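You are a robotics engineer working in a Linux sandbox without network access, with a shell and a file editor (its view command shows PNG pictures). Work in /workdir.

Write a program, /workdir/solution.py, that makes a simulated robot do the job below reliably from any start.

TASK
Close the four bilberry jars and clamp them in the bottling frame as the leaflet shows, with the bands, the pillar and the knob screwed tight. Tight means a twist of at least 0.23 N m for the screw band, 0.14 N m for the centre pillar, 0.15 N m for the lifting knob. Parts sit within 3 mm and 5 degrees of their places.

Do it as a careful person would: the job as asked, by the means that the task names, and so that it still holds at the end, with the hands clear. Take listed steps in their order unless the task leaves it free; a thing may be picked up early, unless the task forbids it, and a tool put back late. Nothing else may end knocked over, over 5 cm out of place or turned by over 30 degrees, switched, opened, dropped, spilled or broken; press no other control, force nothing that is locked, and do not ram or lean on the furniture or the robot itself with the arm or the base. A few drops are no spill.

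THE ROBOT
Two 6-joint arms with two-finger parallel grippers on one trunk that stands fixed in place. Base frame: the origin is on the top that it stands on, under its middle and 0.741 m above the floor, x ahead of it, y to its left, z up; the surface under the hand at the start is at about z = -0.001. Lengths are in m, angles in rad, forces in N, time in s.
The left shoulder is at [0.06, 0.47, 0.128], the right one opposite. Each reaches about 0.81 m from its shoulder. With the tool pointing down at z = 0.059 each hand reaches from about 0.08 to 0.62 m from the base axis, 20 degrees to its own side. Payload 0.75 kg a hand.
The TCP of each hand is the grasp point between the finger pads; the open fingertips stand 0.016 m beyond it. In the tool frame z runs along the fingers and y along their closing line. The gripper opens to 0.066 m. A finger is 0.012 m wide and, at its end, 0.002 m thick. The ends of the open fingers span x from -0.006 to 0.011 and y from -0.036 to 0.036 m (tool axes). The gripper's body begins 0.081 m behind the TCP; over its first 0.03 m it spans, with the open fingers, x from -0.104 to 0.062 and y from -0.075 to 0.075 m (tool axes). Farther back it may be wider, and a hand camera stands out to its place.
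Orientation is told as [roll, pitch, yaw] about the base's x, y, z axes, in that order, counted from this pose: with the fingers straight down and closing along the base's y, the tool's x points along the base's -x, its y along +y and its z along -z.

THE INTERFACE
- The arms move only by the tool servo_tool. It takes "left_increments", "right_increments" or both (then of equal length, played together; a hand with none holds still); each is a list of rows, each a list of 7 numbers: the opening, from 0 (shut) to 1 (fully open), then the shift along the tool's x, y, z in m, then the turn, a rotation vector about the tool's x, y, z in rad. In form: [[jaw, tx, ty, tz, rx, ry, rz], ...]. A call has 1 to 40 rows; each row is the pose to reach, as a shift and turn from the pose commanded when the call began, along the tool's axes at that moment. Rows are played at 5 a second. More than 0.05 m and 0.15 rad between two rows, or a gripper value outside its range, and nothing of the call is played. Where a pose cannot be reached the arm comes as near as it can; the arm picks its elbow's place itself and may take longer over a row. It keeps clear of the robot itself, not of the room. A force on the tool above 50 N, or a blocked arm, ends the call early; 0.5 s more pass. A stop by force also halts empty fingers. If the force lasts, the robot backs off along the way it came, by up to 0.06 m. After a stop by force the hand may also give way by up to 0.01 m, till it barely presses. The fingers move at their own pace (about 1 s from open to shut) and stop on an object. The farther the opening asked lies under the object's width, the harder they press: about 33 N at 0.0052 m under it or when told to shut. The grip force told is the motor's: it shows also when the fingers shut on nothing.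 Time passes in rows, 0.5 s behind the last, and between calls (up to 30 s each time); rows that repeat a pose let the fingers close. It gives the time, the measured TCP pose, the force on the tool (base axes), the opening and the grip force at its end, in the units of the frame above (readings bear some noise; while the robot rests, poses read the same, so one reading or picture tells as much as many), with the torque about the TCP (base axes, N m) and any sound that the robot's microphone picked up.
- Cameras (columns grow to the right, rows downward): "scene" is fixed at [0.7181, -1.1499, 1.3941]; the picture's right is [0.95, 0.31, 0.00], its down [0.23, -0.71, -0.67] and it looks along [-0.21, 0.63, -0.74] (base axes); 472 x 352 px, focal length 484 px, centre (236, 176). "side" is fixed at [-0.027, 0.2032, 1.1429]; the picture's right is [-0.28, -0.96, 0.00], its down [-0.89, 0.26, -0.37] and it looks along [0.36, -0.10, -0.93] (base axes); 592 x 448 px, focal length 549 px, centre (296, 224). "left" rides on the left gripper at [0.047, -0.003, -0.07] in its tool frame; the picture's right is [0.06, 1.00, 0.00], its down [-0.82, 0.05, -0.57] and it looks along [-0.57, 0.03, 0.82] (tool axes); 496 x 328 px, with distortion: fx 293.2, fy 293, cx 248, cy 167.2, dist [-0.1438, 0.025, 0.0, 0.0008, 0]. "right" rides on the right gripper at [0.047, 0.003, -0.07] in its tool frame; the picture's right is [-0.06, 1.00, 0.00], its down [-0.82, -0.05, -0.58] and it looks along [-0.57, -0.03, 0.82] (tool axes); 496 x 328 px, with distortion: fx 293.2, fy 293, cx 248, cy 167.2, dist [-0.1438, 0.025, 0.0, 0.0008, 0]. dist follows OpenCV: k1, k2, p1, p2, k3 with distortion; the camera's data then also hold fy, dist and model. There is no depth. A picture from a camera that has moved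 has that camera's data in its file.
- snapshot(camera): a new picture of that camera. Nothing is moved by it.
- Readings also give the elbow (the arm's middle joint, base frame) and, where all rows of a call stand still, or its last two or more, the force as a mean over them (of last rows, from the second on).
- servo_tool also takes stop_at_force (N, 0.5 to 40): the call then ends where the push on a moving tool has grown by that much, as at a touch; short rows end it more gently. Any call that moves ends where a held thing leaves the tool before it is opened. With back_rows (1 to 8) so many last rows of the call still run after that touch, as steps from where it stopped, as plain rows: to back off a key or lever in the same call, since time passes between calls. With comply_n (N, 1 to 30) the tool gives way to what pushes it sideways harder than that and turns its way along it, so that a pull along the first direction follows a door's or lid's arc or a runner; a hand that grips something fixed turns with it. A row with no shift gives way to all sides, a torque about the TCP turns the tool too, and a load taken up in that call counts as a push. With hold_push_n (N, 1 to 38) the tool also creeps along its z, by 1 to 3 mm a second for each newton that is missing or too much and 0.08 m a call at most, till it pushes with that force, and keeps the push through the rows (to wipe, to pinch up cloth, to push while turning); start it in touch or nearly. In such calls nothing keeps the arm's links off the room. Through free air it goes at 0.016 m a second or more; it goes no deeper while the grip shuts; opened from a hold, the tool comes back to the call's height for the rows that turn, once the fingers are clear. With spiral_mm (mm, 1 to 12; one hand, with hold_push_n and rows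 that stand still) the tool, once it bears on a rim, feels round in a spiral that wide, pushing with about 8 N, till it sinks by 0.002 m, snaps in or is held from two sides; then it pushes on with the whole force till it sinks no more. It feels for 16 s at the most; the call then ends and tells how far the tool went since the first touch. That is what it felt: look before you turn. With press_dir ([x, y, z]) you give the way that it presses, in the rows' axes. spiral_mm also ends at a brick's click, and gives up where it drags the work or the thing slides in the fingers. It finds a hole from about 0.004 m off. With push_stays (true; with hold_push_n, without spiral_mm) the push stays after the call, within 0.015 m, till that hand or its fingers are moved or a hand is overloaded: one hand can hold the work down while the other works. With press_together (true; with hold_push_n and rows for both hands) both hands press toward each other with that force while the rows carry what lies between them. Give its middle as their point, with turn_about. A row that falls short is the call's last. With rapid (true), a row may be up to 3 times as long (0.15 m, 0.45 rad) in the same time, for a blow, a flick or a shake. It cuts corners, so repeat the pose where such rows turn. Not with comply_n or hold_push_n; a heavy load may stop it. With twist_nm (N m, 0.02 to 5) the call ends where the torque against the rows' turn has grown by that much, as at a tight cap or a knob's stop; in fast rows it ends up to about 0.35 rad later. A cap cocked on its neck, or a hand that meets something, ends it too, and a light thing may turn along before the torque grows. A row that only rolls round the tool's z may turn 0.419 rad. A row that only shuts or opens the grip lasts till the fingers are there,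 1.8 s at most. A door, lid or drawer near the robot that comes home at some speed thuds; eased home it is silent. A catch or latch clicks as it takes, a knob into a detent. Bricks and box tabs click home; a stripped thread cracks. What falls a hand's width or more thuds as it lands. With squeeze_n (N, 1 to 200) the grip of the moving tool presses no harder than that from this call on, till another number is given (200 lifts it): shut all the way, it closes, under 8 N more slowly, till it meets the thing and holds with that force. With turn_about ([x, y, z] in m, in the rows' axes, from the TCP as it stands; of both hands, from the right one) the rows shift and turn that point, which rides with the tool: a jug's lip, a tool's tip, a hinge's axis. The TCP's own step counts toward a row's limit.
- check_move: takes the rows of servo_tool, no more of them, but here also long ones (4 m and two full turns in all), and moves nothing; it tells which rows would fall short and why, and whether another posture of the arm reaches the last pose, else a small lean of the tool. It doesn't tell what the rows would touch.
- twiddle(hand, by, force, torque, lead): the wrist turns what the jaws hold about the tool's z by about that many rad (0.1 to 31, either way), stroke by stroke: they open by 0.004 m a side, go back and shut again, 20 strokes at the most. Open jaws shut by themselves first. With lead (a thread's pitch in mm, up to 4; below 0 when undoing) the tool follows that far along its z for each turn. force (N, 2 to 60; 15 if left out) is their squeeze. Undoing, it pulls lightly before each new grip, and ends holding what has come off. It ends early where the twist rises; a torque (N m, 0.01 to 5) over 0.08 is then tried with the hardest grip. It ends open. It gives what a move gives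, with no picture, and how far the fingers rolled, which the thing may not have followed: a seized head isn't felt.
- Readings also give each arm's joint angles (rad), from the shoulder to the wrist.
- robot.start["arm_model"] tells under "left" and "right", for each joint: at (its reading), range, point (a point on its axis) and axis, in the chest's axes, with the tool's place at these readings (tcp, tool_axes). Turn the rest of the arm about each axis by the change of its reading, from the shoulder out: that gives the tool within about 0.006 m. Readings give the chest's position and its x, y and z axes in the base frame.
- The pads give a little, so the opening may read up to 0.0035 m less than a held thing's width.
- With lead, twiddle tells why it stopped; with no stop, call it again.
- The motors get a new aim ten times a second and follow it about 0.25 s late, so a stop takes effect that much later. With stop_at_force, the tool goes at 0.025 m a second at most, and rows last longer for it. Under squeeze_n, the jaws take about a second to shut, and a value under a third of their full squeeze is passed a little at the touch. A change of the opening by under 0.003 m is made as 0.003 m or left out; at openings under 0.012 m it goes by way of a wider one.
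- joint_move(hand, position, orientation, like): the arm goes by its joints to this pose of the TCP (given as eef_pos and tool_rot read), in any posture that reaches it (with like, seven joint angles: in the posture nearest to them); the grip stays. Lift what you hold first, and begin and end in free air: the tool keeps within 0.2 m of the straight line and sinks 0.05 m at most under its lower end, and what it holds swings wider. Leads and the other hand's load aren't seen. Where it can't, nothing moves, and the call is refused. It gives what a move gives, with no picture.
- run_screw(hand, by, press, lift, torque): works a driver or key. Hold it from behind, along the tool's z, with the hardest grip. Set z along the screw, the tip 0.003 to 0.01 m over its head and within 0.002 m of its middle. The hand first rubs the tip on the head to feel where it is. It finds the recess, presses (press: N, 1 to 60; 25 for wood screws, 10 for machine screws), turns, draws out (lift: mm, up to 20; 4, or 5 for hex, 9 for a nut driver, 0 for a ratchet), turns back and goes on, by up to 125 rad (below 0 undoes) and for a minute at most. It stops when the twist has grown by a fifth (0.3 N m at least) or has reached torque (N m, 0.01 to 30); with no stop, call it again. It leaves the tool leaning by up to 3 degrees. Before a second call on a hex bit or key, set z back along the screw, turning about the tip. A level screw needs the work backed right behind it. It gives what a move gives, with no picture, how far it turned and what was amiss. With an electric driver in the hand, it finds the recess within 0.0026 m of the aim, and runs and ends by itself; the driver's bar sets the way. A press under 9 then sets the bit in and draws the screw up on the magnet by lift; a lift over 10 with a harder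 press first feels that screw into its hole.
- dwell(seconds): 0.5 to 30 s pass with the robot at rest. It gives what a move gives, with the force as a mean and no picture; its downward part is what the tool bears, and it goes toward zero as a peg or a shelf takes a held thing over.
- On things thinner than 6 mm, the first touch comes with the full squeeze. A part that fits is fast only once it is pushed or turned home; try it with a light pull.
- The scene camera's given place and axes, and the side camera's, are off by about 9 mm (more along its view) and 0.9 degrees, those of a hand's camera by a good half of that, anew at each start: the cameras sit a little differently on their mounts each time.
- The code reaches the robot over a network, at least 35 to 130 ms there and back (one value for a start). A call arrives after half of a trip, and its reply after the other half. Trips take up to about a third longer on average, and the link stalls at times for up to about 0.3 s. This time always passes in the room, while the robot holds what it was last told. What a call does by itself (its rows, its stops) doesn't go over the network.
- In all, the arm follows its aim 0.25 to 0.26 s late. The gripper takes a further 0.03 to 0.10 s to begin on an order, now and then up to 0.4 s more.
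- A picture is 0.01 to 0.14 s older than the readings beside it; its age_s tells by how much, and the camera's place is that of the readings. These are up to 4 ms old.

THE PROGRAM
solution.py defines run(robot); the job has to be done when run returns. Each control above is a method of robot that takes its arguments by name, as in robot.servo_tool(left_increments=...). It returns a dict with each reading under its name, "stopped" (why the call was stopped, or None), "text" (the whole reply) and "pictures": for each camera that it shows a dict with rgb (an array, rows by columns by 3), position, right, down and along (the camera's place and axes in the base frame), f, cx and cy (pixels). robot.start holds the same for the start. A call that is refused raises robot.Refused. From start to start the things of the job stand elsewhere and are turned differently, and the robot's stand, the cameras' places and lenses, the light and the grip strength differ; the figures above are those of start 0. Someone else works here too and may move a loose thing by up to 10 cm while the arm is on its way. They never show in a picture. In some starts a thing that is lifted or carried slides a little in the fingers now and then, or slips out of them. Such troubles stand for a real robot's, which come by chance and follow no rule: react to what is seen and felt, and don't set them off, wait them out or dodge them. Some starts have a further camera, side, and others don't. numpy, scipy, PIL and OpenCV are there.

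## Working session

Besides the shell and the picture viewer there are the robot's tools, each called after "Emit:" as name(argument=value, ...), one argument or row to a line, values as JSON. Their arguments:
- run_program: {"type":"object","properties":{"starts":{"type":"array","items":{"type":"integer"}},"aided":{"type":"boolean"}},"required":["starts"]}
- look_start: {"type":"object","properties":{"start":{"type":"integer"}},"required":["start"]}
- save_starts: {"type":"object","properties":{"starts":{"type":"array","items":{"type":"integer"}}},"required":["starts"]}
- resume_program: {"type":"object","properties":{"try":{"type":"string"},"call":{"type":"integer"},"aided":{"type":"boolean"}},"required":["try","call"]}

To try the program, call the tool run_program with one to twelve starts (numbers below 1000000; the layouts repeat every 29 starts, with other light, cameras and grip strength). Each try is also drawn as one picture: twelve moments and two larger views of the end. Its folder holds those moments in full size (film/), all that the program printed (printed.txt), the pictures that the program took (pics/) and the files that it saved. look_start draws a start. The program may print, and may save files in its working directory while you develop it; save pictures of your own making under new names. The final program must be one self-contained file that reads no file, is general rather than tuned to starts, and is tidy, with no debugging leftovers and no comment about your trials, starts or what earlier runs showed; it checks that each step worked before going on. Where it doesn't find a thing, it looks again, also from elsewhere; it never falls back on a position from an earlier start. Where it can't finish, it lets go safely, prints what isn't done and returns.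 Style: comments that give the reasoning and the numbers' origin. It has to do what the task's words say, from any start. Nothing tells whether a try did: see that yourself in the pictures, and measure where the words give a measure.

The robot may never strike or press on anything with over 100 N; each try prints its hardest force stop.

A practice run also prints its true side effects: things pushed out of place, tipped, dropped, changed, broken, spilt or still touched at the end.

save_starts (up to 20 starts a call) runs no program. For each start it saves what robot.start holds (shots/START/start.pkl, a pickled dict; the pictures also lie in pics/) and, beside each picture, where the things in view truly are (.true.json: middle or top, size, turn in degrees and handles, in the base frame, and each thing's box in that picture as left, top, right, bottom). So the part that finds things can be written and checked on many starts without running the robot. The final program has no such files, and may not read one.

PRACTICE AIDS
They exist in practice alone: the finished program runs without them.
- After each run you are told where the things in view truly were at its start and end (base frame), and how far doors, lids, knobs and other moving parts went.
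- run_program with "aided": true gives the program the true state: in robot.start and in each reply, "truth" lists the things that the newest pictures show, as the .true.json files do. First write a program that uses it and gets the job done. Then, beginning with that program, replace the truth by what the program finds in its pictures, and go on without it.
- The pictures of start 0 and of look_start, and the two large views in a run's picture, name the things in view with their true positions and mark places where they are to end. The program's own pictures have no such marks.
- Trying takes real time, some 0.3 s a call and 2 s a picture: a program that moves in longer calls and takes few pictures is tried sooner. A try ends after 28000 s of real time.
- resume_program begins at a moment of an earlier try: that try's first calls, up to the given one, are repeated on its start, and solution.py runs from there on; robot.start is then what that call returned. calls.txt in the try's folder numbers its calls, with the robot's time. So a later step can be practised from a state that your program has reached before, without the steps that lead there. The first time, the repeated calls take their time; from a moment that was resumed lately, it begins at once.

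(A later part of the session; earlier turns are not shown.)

Emit:
run_program(
  starts=[223,224,225,227,228,229,230,231,254,252,253,240],
  aided=true,
)

```text
start 223: the program ran to its end; ended at 1858 s after 924 calls; force stops 0; side effects: none; picture: runs/051_start223/film.png
truly, at the start (base frame, m): bottling frame middle [0.326, 0.009, 0.02], turned -100.0 degrees; bilberry jar middle [0.317, 0.253, 0.037], turned -52.0 degrees; sealing ring middle [0.27, -0.171, 0.023], turned -92.0 degrees; glass disc middle [0.115, 0.006, 0.003], turned -76.0 degrees; bilberry jar middle [0.513, 0.328, 0.037], turned -18.0 degrees; sealing ring middle [0.344, -0.174, 0.023], turned -92.0 degrees; glass disc middle [0.29, -0.265, 0.003], turned 177.0 degrees; bilberry jar middle [0.507, 0.025, 0.037], turned -84.0 degrees; sealing ring middle [0.418, -0.176, 0.023], turned -92.0 degrees; glass disc middle [0.297, -0.386, 0.003], turned 146.0 degrees; bilberry jar middle [0.548, 0.173, 0.037], turned -61.0 degrees; sealing ring middle [0.492, -0.179, 0.023], turned -92.0 degrees; glass disc middle [0.638, -0.314, 0.003], turned -1.0 degrees; keeper plate middle [0.333, 0.463, 0.008], turned 177.0 degrees; screw band middle [0.177, -0.172, 0.007], turned 152.0 degrees; screw band middle [0.457, -0.474, 0.007], turned 133.0 degrees
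truly, at the end (base frame, m): bottling frame middle [0.323, 0.011, 0.02], turned -99.0 degrees; bilberry jar middle [0.387, 0.057, 0.044], turned -10.0 degrees; sealing ring middle [0.369, -0.053, 0.083], turned -65.0 degrees; glass disc middle [0.387, 0.057, 0.084], turned 16.0 degrees; bilberry jar middle [0.277, 0.076, 0.044], turned -10.0 degrees; sealing ring middle [0.278, 0.076, 0.083], turned -3.0 degrees; glass disc middle [0.369, -0.053, 0.084], turned 176.0 degrees; bilberry jar middle [0.369, -0.053, 0.044], turned -100.0 degrees; sealing ring middle [0.259, -0.035, 0.083], turned -21.0 degrees; glass disc middle [0.259, -0.035, 0.084], turned -169.0 degrees; bilberry jar middle [0.259, -0.035, 0.044], turned -100.0 degrees; sealing ring middle [0.387, 0.057, 0.083], turned -161.0 degrees; glass disc middle [0.278, 0.076, 0.084], turned 44.0 degrees; keeper plate middle [0.323, 0.012, 0.105], turned 162.0 degrees; screw band middle [0.277, 0.076, 0.082], turned -155.0 degrees; screw band middle [0.369, -0.053, 0.082], turned -174.0 degrees

start 224: the program ran to its end; ended at 2033 s after 982 calls; force stops 0; side effects: none; picture: runs/051_start224/film.png
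truly, at the start (base frame, m): bottling frame middle [0.261, 0.158, 0.015], turned -99.0 degrees; bilberry jar middle [0.257, 0.457, 0.032], turned -94.0 degrees; sealing ring middle [0.216, 0.007, 0.018], turned -103.0 degrees; glass disc middle [0.426, 0.031, -0.002], turned -93.0 degrees; bilberry jar middle [0.474, 0.212, 0.032], turned -127.0 degrees; sealing ring middle [0.288, -0.01, 0.018], turned -103.0 degrees; glass disc middle [0.381, -0.234, -0.002], turned 73.0 degrees; bilberry jar middle [0.353, 0.348, 0.032], turned 103.0 degrees; sealing ring middle [0.36, -0.027, 0.018], turned -103.0 degrees; glass disc middle [0.291, -0.221, -0.002], turned 64.0 degrees; bilberry jar middle [0.442, 0.437, 0.032], turned -63.0 degrees; sealing ring middle [0.432, -0.044, 0.018], turned -103.0 degrees; glass disc middle [0.56, -0.283, -0.002], turned -113.0 degrees; keeper plate middle [0.363, 0.643, 0.003], turned -111.0 degrees; screw band middle [0.106, -0.04, 0.002], turned -177.0 degrees; screw band middle [0.116, -0.179, 0.002], turned 119.0 degrees
truly, at the end (base frame, m): bottling frame middle [0.261, 0.159, 0.015], turned -99.0 degrees; bilberry jar middle [0.197, 0.112, 0.039], turned 170.0 degrees; sealing ring middle [0.324, 0.205, 0.078], turned -152.0 degrees; bilberry jar middle [0.324, 0.206, 0.039], turned -100.0 degrees; sealing ring middle [0.214, 0.223, 0.078], turned -149.0 degrees; glass disc middle [0.215, 0.223, 0.079], turned 146.0 degrees; bilberry jar middle [0.214, 0.223, 0.039], turned -10.0 degrees; sealing ring middle [0.307, 0.095, 0.078], turned -134.0 degrees; glass disc middle [0.306, 0.096, 0.079], turned 80.0 degrees; bilberry jar middle [0.307, 0.095, 0.039], turned 170.0 degrees; sealing ring middle [0.197, 0.112,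 0.078], turned -166.0 degrees; glass disc middle [0.196, 0.112, 0.079], turned -2.0 degrees; keeper plate middle [0.261, 0.159, 0.1], turned -162.0 degrees; screw band middle [0.214, 0.223, 0.077], turned -3.0 degrees; screw band middle [0.307, 0.095, 0.077], turned 140.0 degrees; screw band middle [0.197, 0.112, 0.077], turned -49.0 degrees

start 225: the program ran to its end; ended at 2381 s after 1150 calls; force stops 0; side effects: none; picture: runs/051_start225/film.png
truly, at the start (base frame, m): bottling frame middle [0.373, 0.03, 0.017], turned -94.0 degrees; bilberry jar middle [0.166, 0.078, 0.035], turned 36.0 degrees; sealing ring middle [0.323, -0.142, 0.02], turned -90.0 degrees; glass disc middle [0.181, -0.028, 0.0], turned -107.0 degrees; bilberry jar middle [0.28, 0.303, 0.035], turned -34.0 degrees; sealing ring middle [0.397, -0.141, 0.02], turned -90.0 degrees; glass disc middle [0.367, -0.22, 0.0], turned 107.0 degrees; bilberry jar middle [0.504, 0.243, 0.035], turned 14.0 degrees; sealing ring middle [0.471, -0.141, 0.02], turned -90.0 degrees; glass disc middle [0.576, -0.22, 0.0], turned -111.0 degrees; bilberry jar middle [0.415, 0.247, 0.035], turned -6.0 degrees; sealing ring middle [0.545, -0.141, 0.02], turned -90.0 degrees; glass disc middle [0.554, 0.042, 0.0], turned 94.0 degrees; keeper plate middle [0.435, 0.518, 0.005], turned 73.0 degrees; screw band middle [0.256, -0.369, 0.004], turned 68.0 degrees; screw band middle [0.096, -0.063, 0.004], turned 5.0 degrees
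truly, at the end (base frame, m): bottling frame middle [0.364, 0.036, 0.017], turned -94.0 degrees; bilberry jar middle [0.416, -0.024, 0.042], turned -4.0 degrees; sealing ring middle [0.313, 0.096, 0.081], turned 13.0 degrees; glass disc middle [0.312, 0.096, 0.082], turned -78.0 degrees; bilberry jar middle [0.313, 0.097, 0.042], turned -94.0 degrees; sealing ring middle [0.415, -0.024, 0.081], turned -16.0 degrees; glass disc middle [0.304, -0.016, 0.082], turned 74.0 degrees; bilberry jar middle [0.304, -0.015, 0.042], turned -94.0 degrees; sealing ring middle [0.304, -0.015, 0.081], turned -30.0 degrees; glass disc middle [0.415, -0.024, 0.082], turned -155.0 degrees; bilberry jar middle [0.424, 0.088, 0.042], turned -4.0 degrees; sealing ring middle [0.424, 0.088, 0.081], turned 33.0 degrees; glass disc middle [0.424, 0.088, 0.082], turned 105.0 degrees; keeper plate middle [0.364, 0.037, 0.103], turned -24.0 degrees; screw band middle [0.304, -0.015, 0.08], turned 91.0 degrees; screw band middle [0.313, 0.097, 0.08], turned -165.0 degrees

start 227: the program ran to its end; ended at 1086 s after 583 calls; force stops 0; side effects: none; picture: runs/051_start227/film.png
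truly, at the start (base frame, m): bottling frame middle [0.221, 0.136, 0.013], turned 177.0 degrees; bilberry jar middle [0.412, 0.13, 0.031], turned 118.0 degrees; sealing ring middle [0.24, -0.066, 0.016], turned -98.0 degrees; glass disc middle [0.25, -0.181, -0.003], turned 55.0 degrees; bilberry jar middle [0.541, 0.205, 0.031], turned 78.0 degrees; sealing ring middle [0.314, -0.076, 0.016], turned -98.0 degrees; glass disc middle [0.293, -0.323, -0.003], turned 37.0 degrees; bilberry jar middle [0.33, 0.279, 0.031], turned 163.0 degrees; sealing ring middle [0.387, -0.085, 0.016], turned -98.0 degrees; glass disc middle [0.117, -0.043, -0.003], turned -65.0 degrees; bilberry jar middle [0.546, 0.347, 0.031], turned 23.0 degrees; sealing ring middle [0.46, -0.095, 0.016], turned -98.0 degrees; glass disc middle [0.527, -0.175, -0.003], turned -79.0 degrees; keeper plate middle [0.359, 0.607, 0.001], turned -131.0 degrees; screw band middle [0.426, -0.246, 0.0], turned 174.0 degrees; screw band middle [0.108, -0.202, 0.0], turned -1.0 degrees
truly, at the end (base frame, m): bottling frame middle [0.221, 0.136, 0.013], turned 177.0 degrees; bilberry jar middle [0.161, 0.083, 0.038], turned 87.0 degrees; sealing ring middle [0.168, 0.195, 0.077], turned -142.0 degrees; glass disc middle [0.25, -0.181, -0.003], turned 55.0 degrees; bilberry jar middle [0.274, 0.077, 0.038], turned 177.0 degrees; sealing ring middle [0.329, 0.192, 0.014], turned -95.0 degrees; glass disc middle [0.293, -0.323, -0.003], turned 37.0 degrees; bilberry jar middle [0.168, 0.195, 0.038], turned 177.0 degrees; sealing ring middle [0.162, 0.083, 0.077], turned -65.0 degrees; glass disc middle [0.117, -0.043, -0.003], turned -65.0 degrees; bilberry jar middle [0.281, 0.189, 0.038], turned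 -93.0 degrees; sealing ring middle [0.274, 0.077, 0.077], turned -50.0 degrees; glass disc middle [0.527, -0.175, -0.003], turned -79.0 degrees; keeper plate middle [0.359, 0.607, 0.001], turned -131.0 degrees; screw band middle [0.426, -0.246, 0.0], turned 174.0 degrees; screw band middle [0.108, -0.202, 0.0], turned -1.0 degrees

start 228: the program ran to its end; ended at 2301 s after 1167 calls; force stops 0; side effects: none; picture: runs/051_start228/film.png
truly, at the start (base frame, m): bottling frame middle [0.358, 0.054, 0.02], turned -90.0 degrees; bilberry jar middle [0.309, 0.239, 0.037], turned 173.0 degrees; sealing ring middle [0.294, -0.12, 0.023], turned -89.0 degrees; glass disc middle [0.148, -0.168, 0.003], turned 137.0 degrees; bilberry jar middle [0.152, 0.361, 0.037], turned 134.0 degrees; sealing ring middle [0.368, -0.118, 0.023], turned -89.0 degrees; glass disc middle [0.191, 0.004, 0.003], turned -137.0 degrees; bilberry jar middle [0.509, 0.14, 0.037], turned 115.0 degrees; sealing ring middle [0.442, -0.117, 0.023], turned -89.0 degrees; glass disc middle [0.673, -0.28, 0.003], turned 14.0 degrees; bilberry jar middle [0.445, 0.308, 0.037], turned -19.0 degrees; sealing ring middle [0.516, -0.115, 0.023], turned -89.0 degrees; glass disc middle [0.34, -0.228, 0.003], turned -70.0 degrees; keeper plate middle [0.439, 0.507, 0.008], turned -15.0 degrees; screw band middle [0.277, -0.397, 0.007], turned -72.0 degrees; screw band middle [0.503, -0.442, 0.007], turned -119.0 degrees
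truly, at the end (base frame, m): bottling frame middle [0.355, 0.057, 0.02], turned -89.0 degrees; bilberry jar middle [0.298, 0.112, 0.044], turned 90.0 degrees; sealing ring middle [0.298, 0.112, 0.083], turned 89.0 degrees; glass disc middle [0.413, 0.003, 0.084], turned 93.0 degrees; bilberry jar middle [0.413, 0.003, 0.044], turned -89.0 degrees; sealing ring middle [0.412, 0.003, 0.083], turned -22.0 degrees; glass disc middle [0.41, 0.115, 0.084], turned -138.0 degrees; bilberry jar middle [0.3, 0.0, 0.044], turned 90.0 degrees; sealing ring middle [0.301, 0.0, 0.083], turned 2.0 degrees; glass disc middle [0.299, 0.112, 0.084], turned 4.0 degrees; bilberry jar middle [0.41, 0.114, 0.044], turned -90.0 degrees; sealing ring middle [0.41, 0.114, 0.083], turned -107.0 degrees; glass disc middle [0.301, 0.001, 0.084], turned -58.0 degrees; keeper plate middle [0.354, 0.057, 0.105], turned -106.0 degrees; screw band middle [0.3, 0.0, 0.082], turned -36.0 degrees; screw band middle [0.41, 0.114, 0.082], turned -37.0 degrees

start 229: the program ran to its end; ended at 2232 s after 1094 calls; force stops 0; side effects: none; picture: runs/051_start229/film.png
truly, at the start (base frame, m): bottling frame middle [0.39, 0.033, 0.021], turned -97.0 degrees; bilberry jar middle [0.197, 0.359, 0.038], turned -70.0 degrees; sealing ring middle [0.297, -0.14, 0.024], turned -87.0 degrees; glass disc middle [0.163, -0.336, 0.004], turned -143.0 degrees; bilberry jar middle [0.45, 0.225, 0.038], turned -116.0 degrees; sealing ring middle [0.371, -0.135, 0.024], turned -87.0 degrees; glass disc middle [0.079, -0.166, 0.004], turned -47.0 degrees; bilberry jar middle [0.145, 0.234, 0.038], turned -150.0 degrees; sealing ring middle [0.445, -0.131, 0.024], turned -87.0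 degrees; glass disc middle [0.508, -0.218, 0.004], turned 86.0 degrees; bilberry jar middle [0.316, 0.216, 0.038], turned 113.0 degrees; sealing ring middle [0.519, -0.127, 0.024], turned -87.0 degrees; glass disc middle [0.228, -0.252, 0.004], turned 93.0 degrees; keeper plate middle [0.393, 0.438, 0.009], turned -64.0 degrees; screw band middle [0.165, -0.166, 0.008], turned 13.0 degrees; screw band middle [0.575, -0.289, 0.008], turned 82.0 degrees
truly, at the end (base frame, m): bottling frame middle [0.389, 0.034, 0.021], turned -97.0 degrees; bilberry jar middle [0.34, 0.096, 0.045], turned -9.0 degrees; sealing ring middle [0.452, 0.083, 0.085], turned 25.0 degrees; glass disc middle [0.326, -0.016, 0.085], turned -130.0 degrees; bilberry jar middle [0.437, -0.029, 0.045], turned -99.0 degrees; sealing ring middle [0.34, 0.097, 0.085], turned 12.0 degrees; glass disc middle [0.451, 0.082, 0.085], turned -5.0 degrees; bilberry jar middle [0.326, -0.015, 0.045], turned 171.0 degrees; sealing ring middle [0.326, -0.015, 0.085], turned -12.0 degrees; glass disc middle [0.34, 0.097, 0.085], turned 98.0 degrees; bilberry jar middle [0.451, 0.082, 0.045], turned 81.0 degrees; sealing ring middle [0.438, -0.029, 0.085], turned 134.0 degrees; glass disc middle [0.436, -0.029, 0.085], turned 98.0 degrees; keeper plate middle [0.389, 0.034, 0.106], turned -141.0 degrees; screw band middle [0.326, -0.015, 0.084], turned -6.0 degrees; screw band middle [0.451, 0.082, 0.084], turned 163.0 degrees

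start 230: the program ran to its end; ended at 2168 s after 1013 calls; force stops 0; side effects: none; picture: runs/051_start230/film.png
truly, at the start (base frame, m): bottling frame middle [0.189, 0.164, 0.022], turned -104.0 degrees; bilberry jar middle [0.205, 0.437, 0.039], turned -119.0 degrees; sealing ring middle [0.112, 0.0, 0.025], turned -101.0 degrees; glass disc middle [-0.045, 0.098, 0.005], turned -7.0 degrees; bilberry jar middle [0.025, 0.171, 0.039], turned 179.0 degrees; sealing ring middle [0.185, -0.014, 0.025], turned -101.0 degrees; glass disc middle [-0.106, 0.037, 0.005], turned -14.0 degrees; bilberry jar middle [-0.058, 0.244, 0.039], turned 3.0 degrees; sealing ring middle [0.257, -0.027, 0.025], turned -101.0 degrees; glass disc middle [0.096, -0.137, 0.005], turned 156.0 degrees; bilberry jar middle [0.428, 0.354, 0.039], turned 73.0 degrees; sealing ring middle [0.33, -0.041, 0.025], turned -101.0 degrees; glass disc middle [0.149, -0.311, 0.005], turned -15.0 degrees; keeper plate middle [0.326, 0.646, 0.01], turned 63.0 degrees; screw band middle [-0.021, -0.181, 0.009], turned 77.0 degrees; screw band middle [0.15, -0.237, 0.009], turned 83.0 degrees
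truly, at the end (base frame, m): bottling frame middle [0.188, 0.165, 0.022], turned -104.0 degrees; bilberry jar middle [0.147, 0.232, 0.046], turned 165.0 degrees; sealing ring middle [0.256, 0.206, 0.086], turned -115.0 degrees; glass disc middle [0.256, 0.206, 0.086], turned -147.0 degrees; bilberry jar middle [0.256, 0.206, 0.046], turned -14.0 degrees; sealing ring middle [0.147, 0.233, 0.086], turned -147.0 degrees; glass disc middle [0.146, 0.233, 0.086], turned 105.0 degrees; bilberry jar middle [0.229, 0.097, 0.046], turned -15.0 degrees; sealing ring middle [0.121, 0.123, 0.086], turned -165.0 degrees; glass disc middle [0.12, 0.124, 0.086], turned 153.0 degrees; bilberry jar middle [0.12, 0.124, 0.046], turned -15.0 degrees; sealing ring middle [0.229, 0.097, 0.086], turned 33.0 degrees; glass disc middle [0.228, 0.097, 0.086], turned 134.0 degrees; keeper plate middle [0.189, 0.164, 0.107], turned -81.0 degrees; screw band middle [0.256, 0.206, 0.085], turned 103.0 degrees; screw band middle [0.229, 0.097, 0.085], turned 136.0 degrees

start 231: the program ran to its end; ended at 2054 s after 988 calls; force stops 0; side effects: none; picture: runs/051_start231/film.png
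truly, at the start (base frame, m): bottling frame middle [0.363, 0.138, 0.017], turned 159.0 degrees; bilberry jar middle [0.423, 0.294, 0.035], turned -10.0 degrees; sealing ring middle [0.28, -0.028, 0.02], turned -101.0 degrees; glass disc middle [0.367, -0.149, 0.0], turned -7.0 degrees; bilberry jar middle [0.223, 0.319, 0.035], turned 164.0 degrees; sealing ring middle [0.353, -0.042, 0.02], turned -101.0 degrees; glass disc middle [0.108, -0.003, 0.0], turned 79.0 degrees; bilberry jar middle [0.532, 0.153, 0.035], turned 2.0 degrees; sealing ring middle [0.426, -0.056, 0.02], turned -101.0 degrees; glass disc middle [0.174, -0.272, 0.0], turned -131.0 degrees; bilberry jar middle [0.536, 0.394, 0.035], turned 9.0 degrees; sealing ring middle [0.498, -0.069, 0.02], turned -101.0 degrees; glass disc middle [0.312, -0.314, 0.0], turned -76.0 degrees; keeper plate middle [0.375, 0.48, 0.005], turned 141.0 degrees; screw band middle [0.278, -0.145, 0.004], turned 86.0 degrees; screw band middle [0.595, -0.292, 0.004], turned 165.0 degrees
truly, at the end (base frame, m): bottling frame middle [0.361, 0.14, 0.017], turned 158.0 degrees; bilberry jar middle [0.329, 0.213, 0.042], turned -23.0 degrees; sealing ring middle [0.329, 0.213, 0.081], turned -137.0 degrees; glass disc middle [0.433, 0.172, 0.082], turned 68.0 degrees; bilberry jar middle [0.288, 0.109, 0.042], turned 158.0 degrees; sealing ring middle [0.433, 0.171, 0.081], turned 45.0 degrees; glass disc middle [0.329, 0.212, 0.082], turned 63.0 degrees; bilberry jar middle [0.392, 0.067, 0.042], turned 68.0 degrees; sealing ring middle [0.392, 0.067, 0.081], turned 33.0 degrees; glass disc middle [0.391, 0.068, 0.082], turned 4.0 degrees; bilberry jar middle [0.433, 0.171, 0.042], turned -22.0 degrees; sealing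 ring middle [0.288, 0.109, 0.081], turned -177.0 degrees; glass disc middle [0.288, 0.109, 0.082], turned -32.0 degrees; keeper plate middle [0.361, 0.141, 0.103], turned 126.0 degrees; screw band middle [0.329, 0.213, 0.08], turned 117.0 degrees; screw band middle [0.392, 0.067, 0.08], turned -109.0 degrees

start 254: the program ran to its end; ended at 2133 s after 1061 calls; force stops 0; side effects: none; picture: runs/051_start254/film.png
truly, at the start (base frame, m): bottling frame middle [0.373, 0.03, 0.017], turned -94.0 degrees; bilberry jar middle [0.166, 0.078, 0.035], turned 36.0 degrees; sealing ring middle [0.323, -0.142, 0.02], turned -90.0 degrees; glass disc middle [0.181, -0.028, 0.0], turned -107.0 degrees; bilberry jar middle [0.28, 0.303, 0.035], turned -34.0 degrees; sealing ring middle [0.397, -0.141, 0.02], turned -90.0 degrees; glass disc middle [0.367, -0.22, 0.0], turned 107.0 degrees; bilberry jar middle [0.504, 0.243, 0.035], turned 14.0 degrees; sealing ring middle [0.471, -0.141, 0.02], turned -90.0 degrees; glass disc middle [0.576, -0.22, 0.0], turned -111.0 degrees; bilberry jar middle [0.415, 0.247, 0.035], turned -6.0 degrees; sealing ring middle [0.545, -0.141, 0.02], turned -90.0 degrees; glass disc middle [0.554, 0.042, 0.0], turned 94.0 degrees; keeper plate middle [0.435, 0.518, 0.005], turned 73.0 degrees; screw band middle [0.256, -0.369, 0.004], turned 68.0 degrees; screw band middle [0.096, -0.063, 0.004], turned 5.0 degrees
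truly, at the end (base frame, m): bottling frame middle [0.372, 0.03, 0.017], turned -94.0 degrees; bilberry jar middle [0.424, -0.029, 0.042], turned -4.0 degrees; sealing ring middle [0.32, 0.089, 0.081], turned 17.0 degrees; glass disc middle [0.32, 0.089, 0.082], turned -78.0 degrees; bilberry jar middle [0.32, 0.089, 0.042], turned -95.0 degrees; sealing ring middle [0.424, -0.03, 0.081], turned -15.0 degrees; glass disc middle [0.313, -0.023, 0.082], turned 77.0 degrees; bilberry jar middle [0.313, -0.022, 0.042], turned -95.0 degrees; sealing ring middle [0.312, -0.022, 0.081], turned -29.0 degrees; glass disc middle [0.423, -0.028, 0.082], turned -155.0 degrees; bilberry jar middle [0.432, 0.082, 0.042], turned -5.0 degrees; sealing ring middle [0.432, 0.081, 0.081], turned 30.0 degrees; glass disc middle [0.432, 0.082, 0.082], turned 93.0 degrees; keeper plate middle [0.372, 0.029, 0.103], turned -34.0 degrees; screw band middle [0.313, -0.022, 0.08], turned 90.0 degrees; screw band middle [0.32, 0.089, 0.08], turned -167.0 degrees

start 252: the program ran to its end; ended at 1904 s after 947 calls; force stops 0; side effects: none; picture: runs/051_start252/film.png
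truly, at the start (base frame, m): bottling frame middle [0.326, 0.009, 0.02], turned -100.0 degrees; bilberry jar middle [0.317, 0.253, 0.037], turned -52.0 degrees; sealing ring middle [0.27, -0.171, 0.023], turned -92.0 degrees; glass disc middle [0.115, 0.006, 0.003], turned -76.0 degrees; bilberry jar middle [0.513, 0.328, 0.037], turned -18.0 degrees; sealing ring middle [0.344, -0.174, 0.023], turned -92.0 degrees; glass disc middle [0.29, -0.265, 0.003], turned 177.0 degrees; bilberry jar middle [0.507, 0.025, 0.037], turned -84.0 degrees; sealing ring middle [0.418, -0.176, 0.023], turned -92.0 degrees; glass disc middle [0.297, -0.386, 0.003], turned 146.0 degrees; bilberry jar middle [0.548, 0.173, 0.037], turned -61.0 degrees; sealing ring middle [0.492, -0.179, 0.023], turned -92.0 degrees; glass disc middle [0.638, -0.314, 0.003], turned -1.0 degrees; keeper plate middle [0.333, 0.463, 0.008], turned 177.0 degrees; screw band middle [0.177, -0.172, 0.007], turned 152.0 degrees; screw band middle [0.457, -0.474, 0.007], turned 133.0 degrees
truly, at the end (base frame, m): bottling frame middle [0.326, 0.009, 0.02], turned -100.0 degrees; bilberry jar middle [0.28, 0.074, 0.044], turned -101.0 degrees; sealing ring middle [0.371, -0.055, 0.083], turned -22.0 degrees; glass disc middle [0.391, 0.054, 0.084], turned 15.0 degrees; bilberry jar middle [0.391, 0.055, 0.044], turned -11.0 degrees; sealing ring middle [0.28, 0.074, 0.083], turned -1.0 degrees; glass disc middle [0.371, -0.056, 0.084], turned 175.0 degrees; bilberry jar middle [0.371, -0.056, 0.044], turned -101.0 degrees; sealing ring middle [0.261, -0.036, 0.083], turned -20.0 degrees; bilberry jar middle [0.261, -0.036, 0.044], turned -101.0 degrees; sealing ring middle [0.391, 0.055, 0.083],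 turned -124.0 degrees; glass disc middle [0.28, 0.074, 0.084], turned 46.0 degrees; keeper plate middle [0.326, 0.009, 0.105], turned 160.0 degrees; screw band middle [0.28, 0.074, 0.082], turned -156.0 degrees; screw band middle [0.261, -0.036, 0.082], turned -175.0 degrees; screw band middle [0.391, 0.055, 0.082], turned -176.0 degrees

start 253: the program ran to its end; ended at 2146 s after 1005 calls; force stops 0; side effects: none; picture: runs/051_start253/film.png
truly, at the start (base frame, m): bottling frame middle [0.261, 0.158, 0.015], turned -99.0 degrees; bilberry jar middle [0.257, 0.457, 0.032], turned -94.0 degrees; sealing ring middle [0.216, 0.007, 0.018], turned -103.0 degrees; glass disc middle [0.426, 0.031, -0.002], turned -93.0 degrees; bilberry jar middle [0.474, 0.212, 0.032], turned -127.0 degrees; sealing ring middle [0.288, -0.01, 0.018], turned -103.0 degrees; glass disc middle [0.381, -0.234, -0.002], turned 73.0 degrees; bilberry jar middle [0.353, 0.348, 0.032], turned 103.0 degrees; sealing ring middle [0.36, -0.027, 0.018], turned -103.0 degrees; glass disc middle [0.291, -0.221, -0.002], turned 64.0 degrees; bilberry jar middle [0.442, 0.437, 0.032], turned -63.0 degrees; sealing ring middle [0.432, -0.044, 0.018], turned -103.0 degrees; glass disc middle [0.56, -0.283, -0.002], turned -113.0 degrees; keeper plate middle [0.363, 0.643, 0.003], turned -111.0 degrees; screw band middle [0.106, -0.04, 0.002], turned -177.0 degrees; screw band middle [0.116, -0.179, 0.002], turned 119.0 degrees
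truly, at the end (base frame, m): bottling frame middle [0.26, 0.159, 0.015], turned -99.0 degrees; bilberry jar middle [0.196, 0.112, 0.039], turned 170.0 degrees; sealing ring middle [0.214, 0.223, 0.078], turned -167.0 degrees; glass disc middle [0.325, 0.205, 0.079], turned -34.0 degrees; bilberry jar middle [0.324, 0.206, 0.039], turned -100.0 degrees; glass disc middle [0.214, 0.223, 0.079], turned 149.0 degrees; bilberry jar middle [0.214, 0.223, 0.039], turned -10.0 degrees; sealing ring middle [0.307, 0.094, 0.078], turned -137.0 degrees; glass disc middle [0.306, 0.095, 0.079], turned 78.0 degrees; bilberry jar middle [0.307, 0.095, 0.039], turned 171.0 degrees; sealing ring middle [0.196, 0.112, 0.078], turned -136.0 degrees; glass disc middle [0.196, 0.112, 0.079], turned 5.0 degrees; keeper plate middle [0.26, 0.159, 0.1], turned -157.0 degrees; screw band middle [0.214, 0.223, 0.077], turned -2.0 degrees; screw band middle [0.307, 0.095, 0.077], turned 141.0 degrees; screw band middle [0.196, 0.112, 0.077], turned -11.0 degrees

start 240: the program ran to its end; ended at 1322 s after 681 calls; force stops 0; side effects: none; picture: runs/051_start240/film.png
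truly, at the start (base frame, m): bottling frame middle [0.341, 0.078, 0.013], turned -89.0 degrees; bilberry jar middle [0.134, 0.31, 0.031], turned -153.0 degrees; sealing ring middle [0.327, -0.113, 0.016], turned -77.0 degrees; glass disc middle [0.221, -0.392, -0.003], turned -125.0 degrees; bilberry jar middle [0.241, 0.234, 0.031], turned -143.0 degrees; sealing ring middle [0.4, -0.096, 0.016], turned -77.0 degrees; glass disc middle [0.337, -0.232, -0.003], turned -156.0 degrees; bilberry jar middle [0.41, 0.349, 0.031], turned -127.0 degrees; sealing ring middle [0.472, -0.08, 0.016], turned -77.0 degrees; glass disc middle [0.45, -0.17, -0.003], turned -75.0 degrees; bilberry jar middle [0.232, 0.328, 0.031], turned 153.0 degrees; sealing ring middle [0.544, -0.064, 0.016], turned -77.0 degrees; glass disc middle [0.645, -0.073, -0.003], turned 134.0 degrees; keeper plate middle [0.306, 0.532, 0.001], turned 11.0 degrees; screw band middle [0.234, -0.298, 0.0], turned -47.0 degrees; screw band middle [0.419, -0.313, 0.0], turned -43.0 degrees
truly, at the end (base frame, m): bottling frame middle [0.341, 0.078, 0.013], turned -89.0 degrees; bilberry jar middle [0.286, 0.021, 0.038], turned -179.0 degrees; sealing ring middle [0.388, 0.142, 0.077], turned 16.0 degrees; glass disc middle [0.284, 0.133, 0.078], turned 146.0 degrees; bilberry jar middle [0.396, 0.134, 0.038], turned -179.0 degrees; sealing ring middle [0.397, 0.024, 0.077], turned 13.0 degrees; glass disc middle [0.397, 0.023, 0.078], turned 115.0 degrees; bilberry jar middle [0.397, 0.023, 0.038], turned -179.0 degrees; sealing ring middle [0.286, 0.02, 0.077], turned 3.0 degrees; glass disc middle [0.285, 0.02, 0.078], turned -106.0 degrees; bilberry jar middle [0.284, 0.134, 0.038], turned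 91.0 degrees; sealing ring middle [0.284, 0.134, 0.077], turned 161.0 degrees; glass disc middle [0.137, 0.182, -0.003], turned 135.0 degrees; keeper plate middle [0.306, 0.532, 0.001], turned 11.0 degrees; screw band middle [0.234, -0.298, 0.0], turned -47.0 degrees; screw band middle [0.47, -0.345, 0.0], turned -59.0 degrees
```

```bash
cd /workdir && ./lr 051; rm -rf /tmp/src_051; cp -r src /tmp/src_051
```

```text
223 J J [114 jar is not where it was] ? J J R R R R D D D D B B Bs B I P K DONE 922
224 J J J J R R R R D D D D Bs B Bs B I P K DONE 980
225 J J J J R R R wedged358 wedged361 wedged364 wedged367 [376 ring is not where it was] ? ? R D D [512 disc slipped out of fingers] ? D D B Bs B B I P [1031 lifting knob slipped out of fingers] ? Ks DONE 1148
227 J J [111 jar needs another grip] J J R R [345 ring is not on its seat] ? ? ? ? ? ? wedged459 R ? ? ? ? ? ? FATAL 582 <run_path>.Stuck: a sealing ring was not found
228 ? J Js J J wedged203 wedged206 R R R R D D D [518 disc sits askew] [543 ring sits askew] [551 fingers did not close properly on ring] [559 ring sits askew] R D B B Bs B I P Ks DONE 1165
229 J J J J R [283 ring sits askew] R R R D [488 disc slipped out of fingers] ? D D D B B B B I P Ks DONE 1092
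230 ? [59 jar needs another grip] [61 jar needs another grip] J J J J R R R R D D D D B B B B I P K DONE 1011
231 J Js J J R R R R D D D D B Bs B B I P K DONE 986
240 J J [135 jar does not go in] ? Jsss J R R R R D [474 disc slipped out of fingers] ? D D [580 disc sits askew] [604 ring sits askew] [618 fingers did not close properly on ring] [626 ring sits askew] [628 ring is not where it was] ? FATAL 680 <run_path>.Stuck: a sealing ring was not found
252 J [93 jar is not where it was] ? J J J R R R R D D D D B B B B I P K DONE 945
253 J J J J R [232 fingers did not close properly on ring] R R R D D D D B B Bs B I P K DONE 1003
254 J J Js [147 jar is not where it was] ? J R R R R D D D D B B Bs B I P K DONE 1059
```

```bash
cd /workdir && awk '$1>=318 && $1<=350' runs/051_start227/log.txt | cut -c1-200; echo; grep -E "SEARCH|=====|TROUBLE" runs/051_start227/log.txt | awk '$1>=300' | cut -c1-160
```

```text
319 SEE 51 take sealing ring sup 0.94 seen 1.00 d [0.43 1.13 0.69] [0. 0. 0.]
321 SEE 52 take sealing ring sup 0.86 seen 0.73 d [ 0.96  0.59 -0.84] [-24.33  31.26   1.31]
322     centre [-1.61  1.4 ]
323     centre [ 0.   -0.61]
324     lower 5.4 -0.7395 0.9936
325     lower 2.5 -0.7397 0.02057
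326     lower 2.5 -0.7395 2.08
328   shut [ 1.21 -1.43  0.52] [ 4. -8.  4.] 0.0033 15.9
331 SEE 53 held sealing ring sup 0.75 seen 0.56 d [1.99 0.37 1.3 ] [-11.37 -17.21  -0.  ]
331 SEE 54 frame bottling frame sup 0.81 seen 0.18 d [ 0.52 -1.04 -0.39] [ 0.14 -0.62 -0.37]
331 SEE 55 target jar sup 0.77 seen 0.54 d [0.18 0.   0.29] [0. 0. 0.]
333     centre [0.57 0.72]
334     centre [0.42 0.31]
335     lower 9 1.477 0
336     lower 2.5 -1.607 0
337     lower 2.5 -2.141 2.105
337   pose [ 0.18 -1.11  0.3 ] tilt [-40. -17.] F [-2.  1.  5.] w 0.003
338   pose [ 0.18 -0.55  0.09] tilt [-44. -21.] F [-6.  6.  6.] w 0.003
342   ex -2.4
343 SEE 56 frame bottling frame sup 0.96 seen 0.19 d [-0.22 -0.19 -0.12] [-0.08  0.22 -0.21]
343 SEE 57 set sealing ring sup 0.60 seen 1.00 d [ 0.71 -0.01  3.64] [55.9  72.44  0.42]
343   RESULT sealing ring [-0.15  0.54 -3.66] tilt 5.2 sup 0.60 | TRUE ? fr 177 [221. 136.]
345 SEE 58 frame bottling frame sup 0.96 seen 0.29 d [-0.1  -0.06  0.25] [-0.38 -0.44  2.15]
345 SEE 59 set sealing ring sup 0.57 seen 1.00 d [ 2.29 -0.94  2.81] [ 5.38 42.32  1.58]
345   RESULT sealing ring [-1.77  1.47 -2.96] tilt 2.4 sup 0.57 | TRUE ? fr 177 [221. 136.]
345 TROUBLE the sealing ring is not on its seat
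345 SAVED
345 SEARCH sealing ring False [273.7  193.22  79.21]

315 ===== sealing ring left lean 0.05 cost 0.5626 [373.31  11.99  -5.57] [274.96 193.61  79.62]
345 TROUBLE the sealing ring is not on its seat
345 SEARCH sealing ring False [273.7  193.22  79.21]
351 SEARCH sealing ring False [308.19 -74.89  17.66]
359 SEARCH sealing ring False [372.96  14.18  -5.5 ]
413 SEARCH sealing ring False [294.   818.    17.93]
421 SEARCH sealing ring False [342.   190.    17.93]
427 SEARCH sealing ring False [394.   798.    17.93]
433 ===== sealing ring right lean 0.05 cost 3.348 [455.95 -91.93  17.93] [374.    14.    -5.57]
466 ===== sealing ring left lean 0.05 cost 0.5802 [372.06  12.99  -5.57] [267.61  81.31  79.22]
494 SEARCH sealing ring False [455.04 -93.07  17.47]
502 SEARCH sealing ring False [371.99  15.08  -6.16]
556 SEARCH sealing ring False [294.   818.    17.93]
564 SEARCH sealing ring False [342.   190.    17.93]
570 SEARCH sealing ring False [398.   798.    17.93]
576 SEARCH sealing ring False [798.   426.    17.93]
```

```bash
cd /workdir && awk '$1>=556 && $1<=640' runs/051_start240/log.txt | cut -c1-200
```

```text
558 SEE 95 held glass disc sup 0.81 seen 0.86 d [-0.41 -0.   -1.45] [5.35 7.94 0.  ]
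558 SEE 96 frame bottling frame sup 1.00 seen 0.09 d [ 0.37 -0.55  0.28] [-1.47  0.81 -1.76]
558 SEE 97 target sealing ring sup 0.00 seen 0.00 d [0. 0. 0.] [0. 0. 0.]
560     centre [-0.05 -0.84]
561     centre [0.57 0.97]
562     centre [-0.14 -0.7 ]
563     centre [0.89 0.43]
564     centre [-0.31 -1.22]
565     centre [-0.44  0.26]
566     lower 9 2.554 0.1739
567     lower 2.554 2.651 0
568     lower 2.651 2.442 2.569
568   pose [ 0.2  -0.28  8.74] tilt [ 4. -9.] F [ -7. -13.   2.] w 0.0446
568   STIR 0.004
570     lower 2.5 2.253 0.3635
571     lower 2.5 2.065 4.198
571   pose [2.43 0.15 8.36] tilt [ -0. -16.] F [ 3.  7. 10.] w 0.0446
571   STIR 0.006
573     lower 2.5 1.757 2.316
573   pose [1.36 0.4  8.05] tilt [ -1. -11.] F [3. 8. 8.] w 0.0446
573   pose [1.36 0.4  8.05] tilt [ -1. -11.] F [3. 8. 8.] w 0.0446
577   ex 1.8
578 SEE 98 frame bottling frame sup 0.00 seen 0.00 d [0. 0. 0.] [0. 0. 0.]
578 SEE 99 set glass disc sup 0.78 seen 1.00 d [-3.58  2.45 -1.62] [ 145.71    6.71 -129.62]
578   RESULT glass disc [-1.32  2.59  5.61] tilt 11.2 sup 0.78 | TRUE off 3 top 20 tilt 11 fr -89 [341.  78.]
580 SEE 100 frame bottling frame sup 0.00 seen 0.05 d [0. 0. 0.] [0. 0. 0.]
580 SEE 101 set glass disc sup 0.84 seen 1.00 d [-2.84  2.72 -1.94] [ 158.85   -9.17 -142.28]
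580   RESULT glass disc [-1.93  2.05  5.37] tilt 12.2 sup 0.84 | TRUE off 3 top 20 tilt 11 fr -89 [341.  78.]
580 TROUBLE the glass disc sits askew
580 SAVED
580 ===== glass disc left lean 0 cost 0.2076 [388.85 137.32  88.7 ] [134.   182.     1.69]
584 SEE 102 take glass disc sup 0.86 seen 1.00 d [ 0.14  1.68 -1.34] [0. 0. 0.]
586 SEE 103 take glass disc sup 0.95 seen 1.00 d [ 0.02 -0.12 -0.62] [0. 0. 0.]
587     centre [-0.17  1.84]
588     centre [ 0.11 -0.58]
589     lower 7.084 0.1747 0.7738
591   shut [-0.78  0.36 -0.17] [-1.  0. -0.] 0.0445 16.1
595     centre [-1.08  4.03]
596     lower 8.293 2.05 2.241
596   pose [-2.54 -0.41  2.05] tilt [-4. 10.] F [-2.  3.  6.] w 0.0445
596   pose [-2.54 -0.41  2.05] tilt [-4. 10.] F [-2.  3.  6.] w 0.0445
602 SEE 104 frame bottling frame sup 0.90 seen 0.23 d [ 0.09  1.79 -0.44] [ 0.11 -0.08 -3.61]
602 SEE 105 set sealing ring sup 0.83 seen 1.00 d [7.06 1.52 1.4 ] [  32.61 -176.74   -0.79]
602   RESULT sealing ring [-5.36  4.83  0.58] tilt 10.3 sup 0.83 | TRUE off 7 top 9 tilt 14 fr -89 [341.  78.]
604 SEE 106 frame bottling frame sup 0.93 seen 0.23 d [ 0.05 -0.05 -0.51] [0.32 0.17 0.01]
604 SEE 107 set sealing ring sup 0.95 seen 1.00 d [6.5  1.54 3.12] [  70.18 -246.79   -1.42]
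604   RESULT sealing ring [-4.83  4.56 -1.21] tilt 14.7 sup 0.95 | TRUE off 7 top 9 tilt 14 fr -89 [341.  78.]
604 TROUBLE the sealing ring sits askew
604 SAVED
604 ===== sealing ring left lean 0 cost 0.5594 [386.46 141.6   77.96] [254.   254.    -6.31]
606 SEE 108 take sealing ring sup 0.69 seen 0.45 d [0.2  0.38 0.26] [0. 0. 0.]
608 SEE 109 take sealing ring sup 0.72 seen 0.38 d [ 0.31 -0.12 -0.03] [0. 0. 0.]
609     centre [-0.37 -0.5 ]
610     lower 9 3.691 0
611     lower 3.691 2.19 0
612     lower 2.19 -2.367 0
614     centre [-0.87  0.89]
615     centre [0.43 0.53]
616     lower 5.574 0.909 0
618   shut [ 0.31  2.06 -3.2 ] [-2.  1. -1.] 0 1.6
618 TROUBLE the fingers did not close properly on the sealing ring
622 SAVED
624 SEE 110 frame bottling frame sup 0.91 seen 0.18 d [ 0.19 -0.56 -0.59] [ 0.53 -0.    0.31]
624 SEE 111 set sealing ring sup 0.49 seen 1.00 d [3.82 0.1  1.28] [ 10.65 -35.38  -0.  ]
624   RESULT sealing ring [-3.26  2.   -1.28] tilt 2.1 sup 0.49 | TRUE off 11 top 11 tilt 19 fr -89 [341.  78.]
626 SEE 112 frame bottling frame sup 0.84 seen 0.27 d [-0.05  0.18 -0.36] [ 0.14  0.59 -0.55]
626 SEE 113 set sealing ring sup 0.55 seen 1.00 d [2.27 2.16 5.9 ] [-34.39  42.75  -0.14]
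626   RESULT sealing ring [-0.9   3.02 -5.89] tilt 3.1 sup 0.55 | TRUE off 11 top 11 tilt 19 fr -89 [341.  78.]
626 TROUBLE the sealing ring sits askew
626 SAVED
626 ===== sealing ring left lean 0 cost 0.3098 [390.08 139.79  73.14] [254.   254.    -6.31]
628 SEE 114 take sealing ring sup 0.00 seen 0.00 d [0. 0. 0.] [0. 0. 0.]
628 TROUBLE the sealing ring is not where it was
628 SAVED
628 SEARCH sealing ring False [390.08 139.79  73.14]
```

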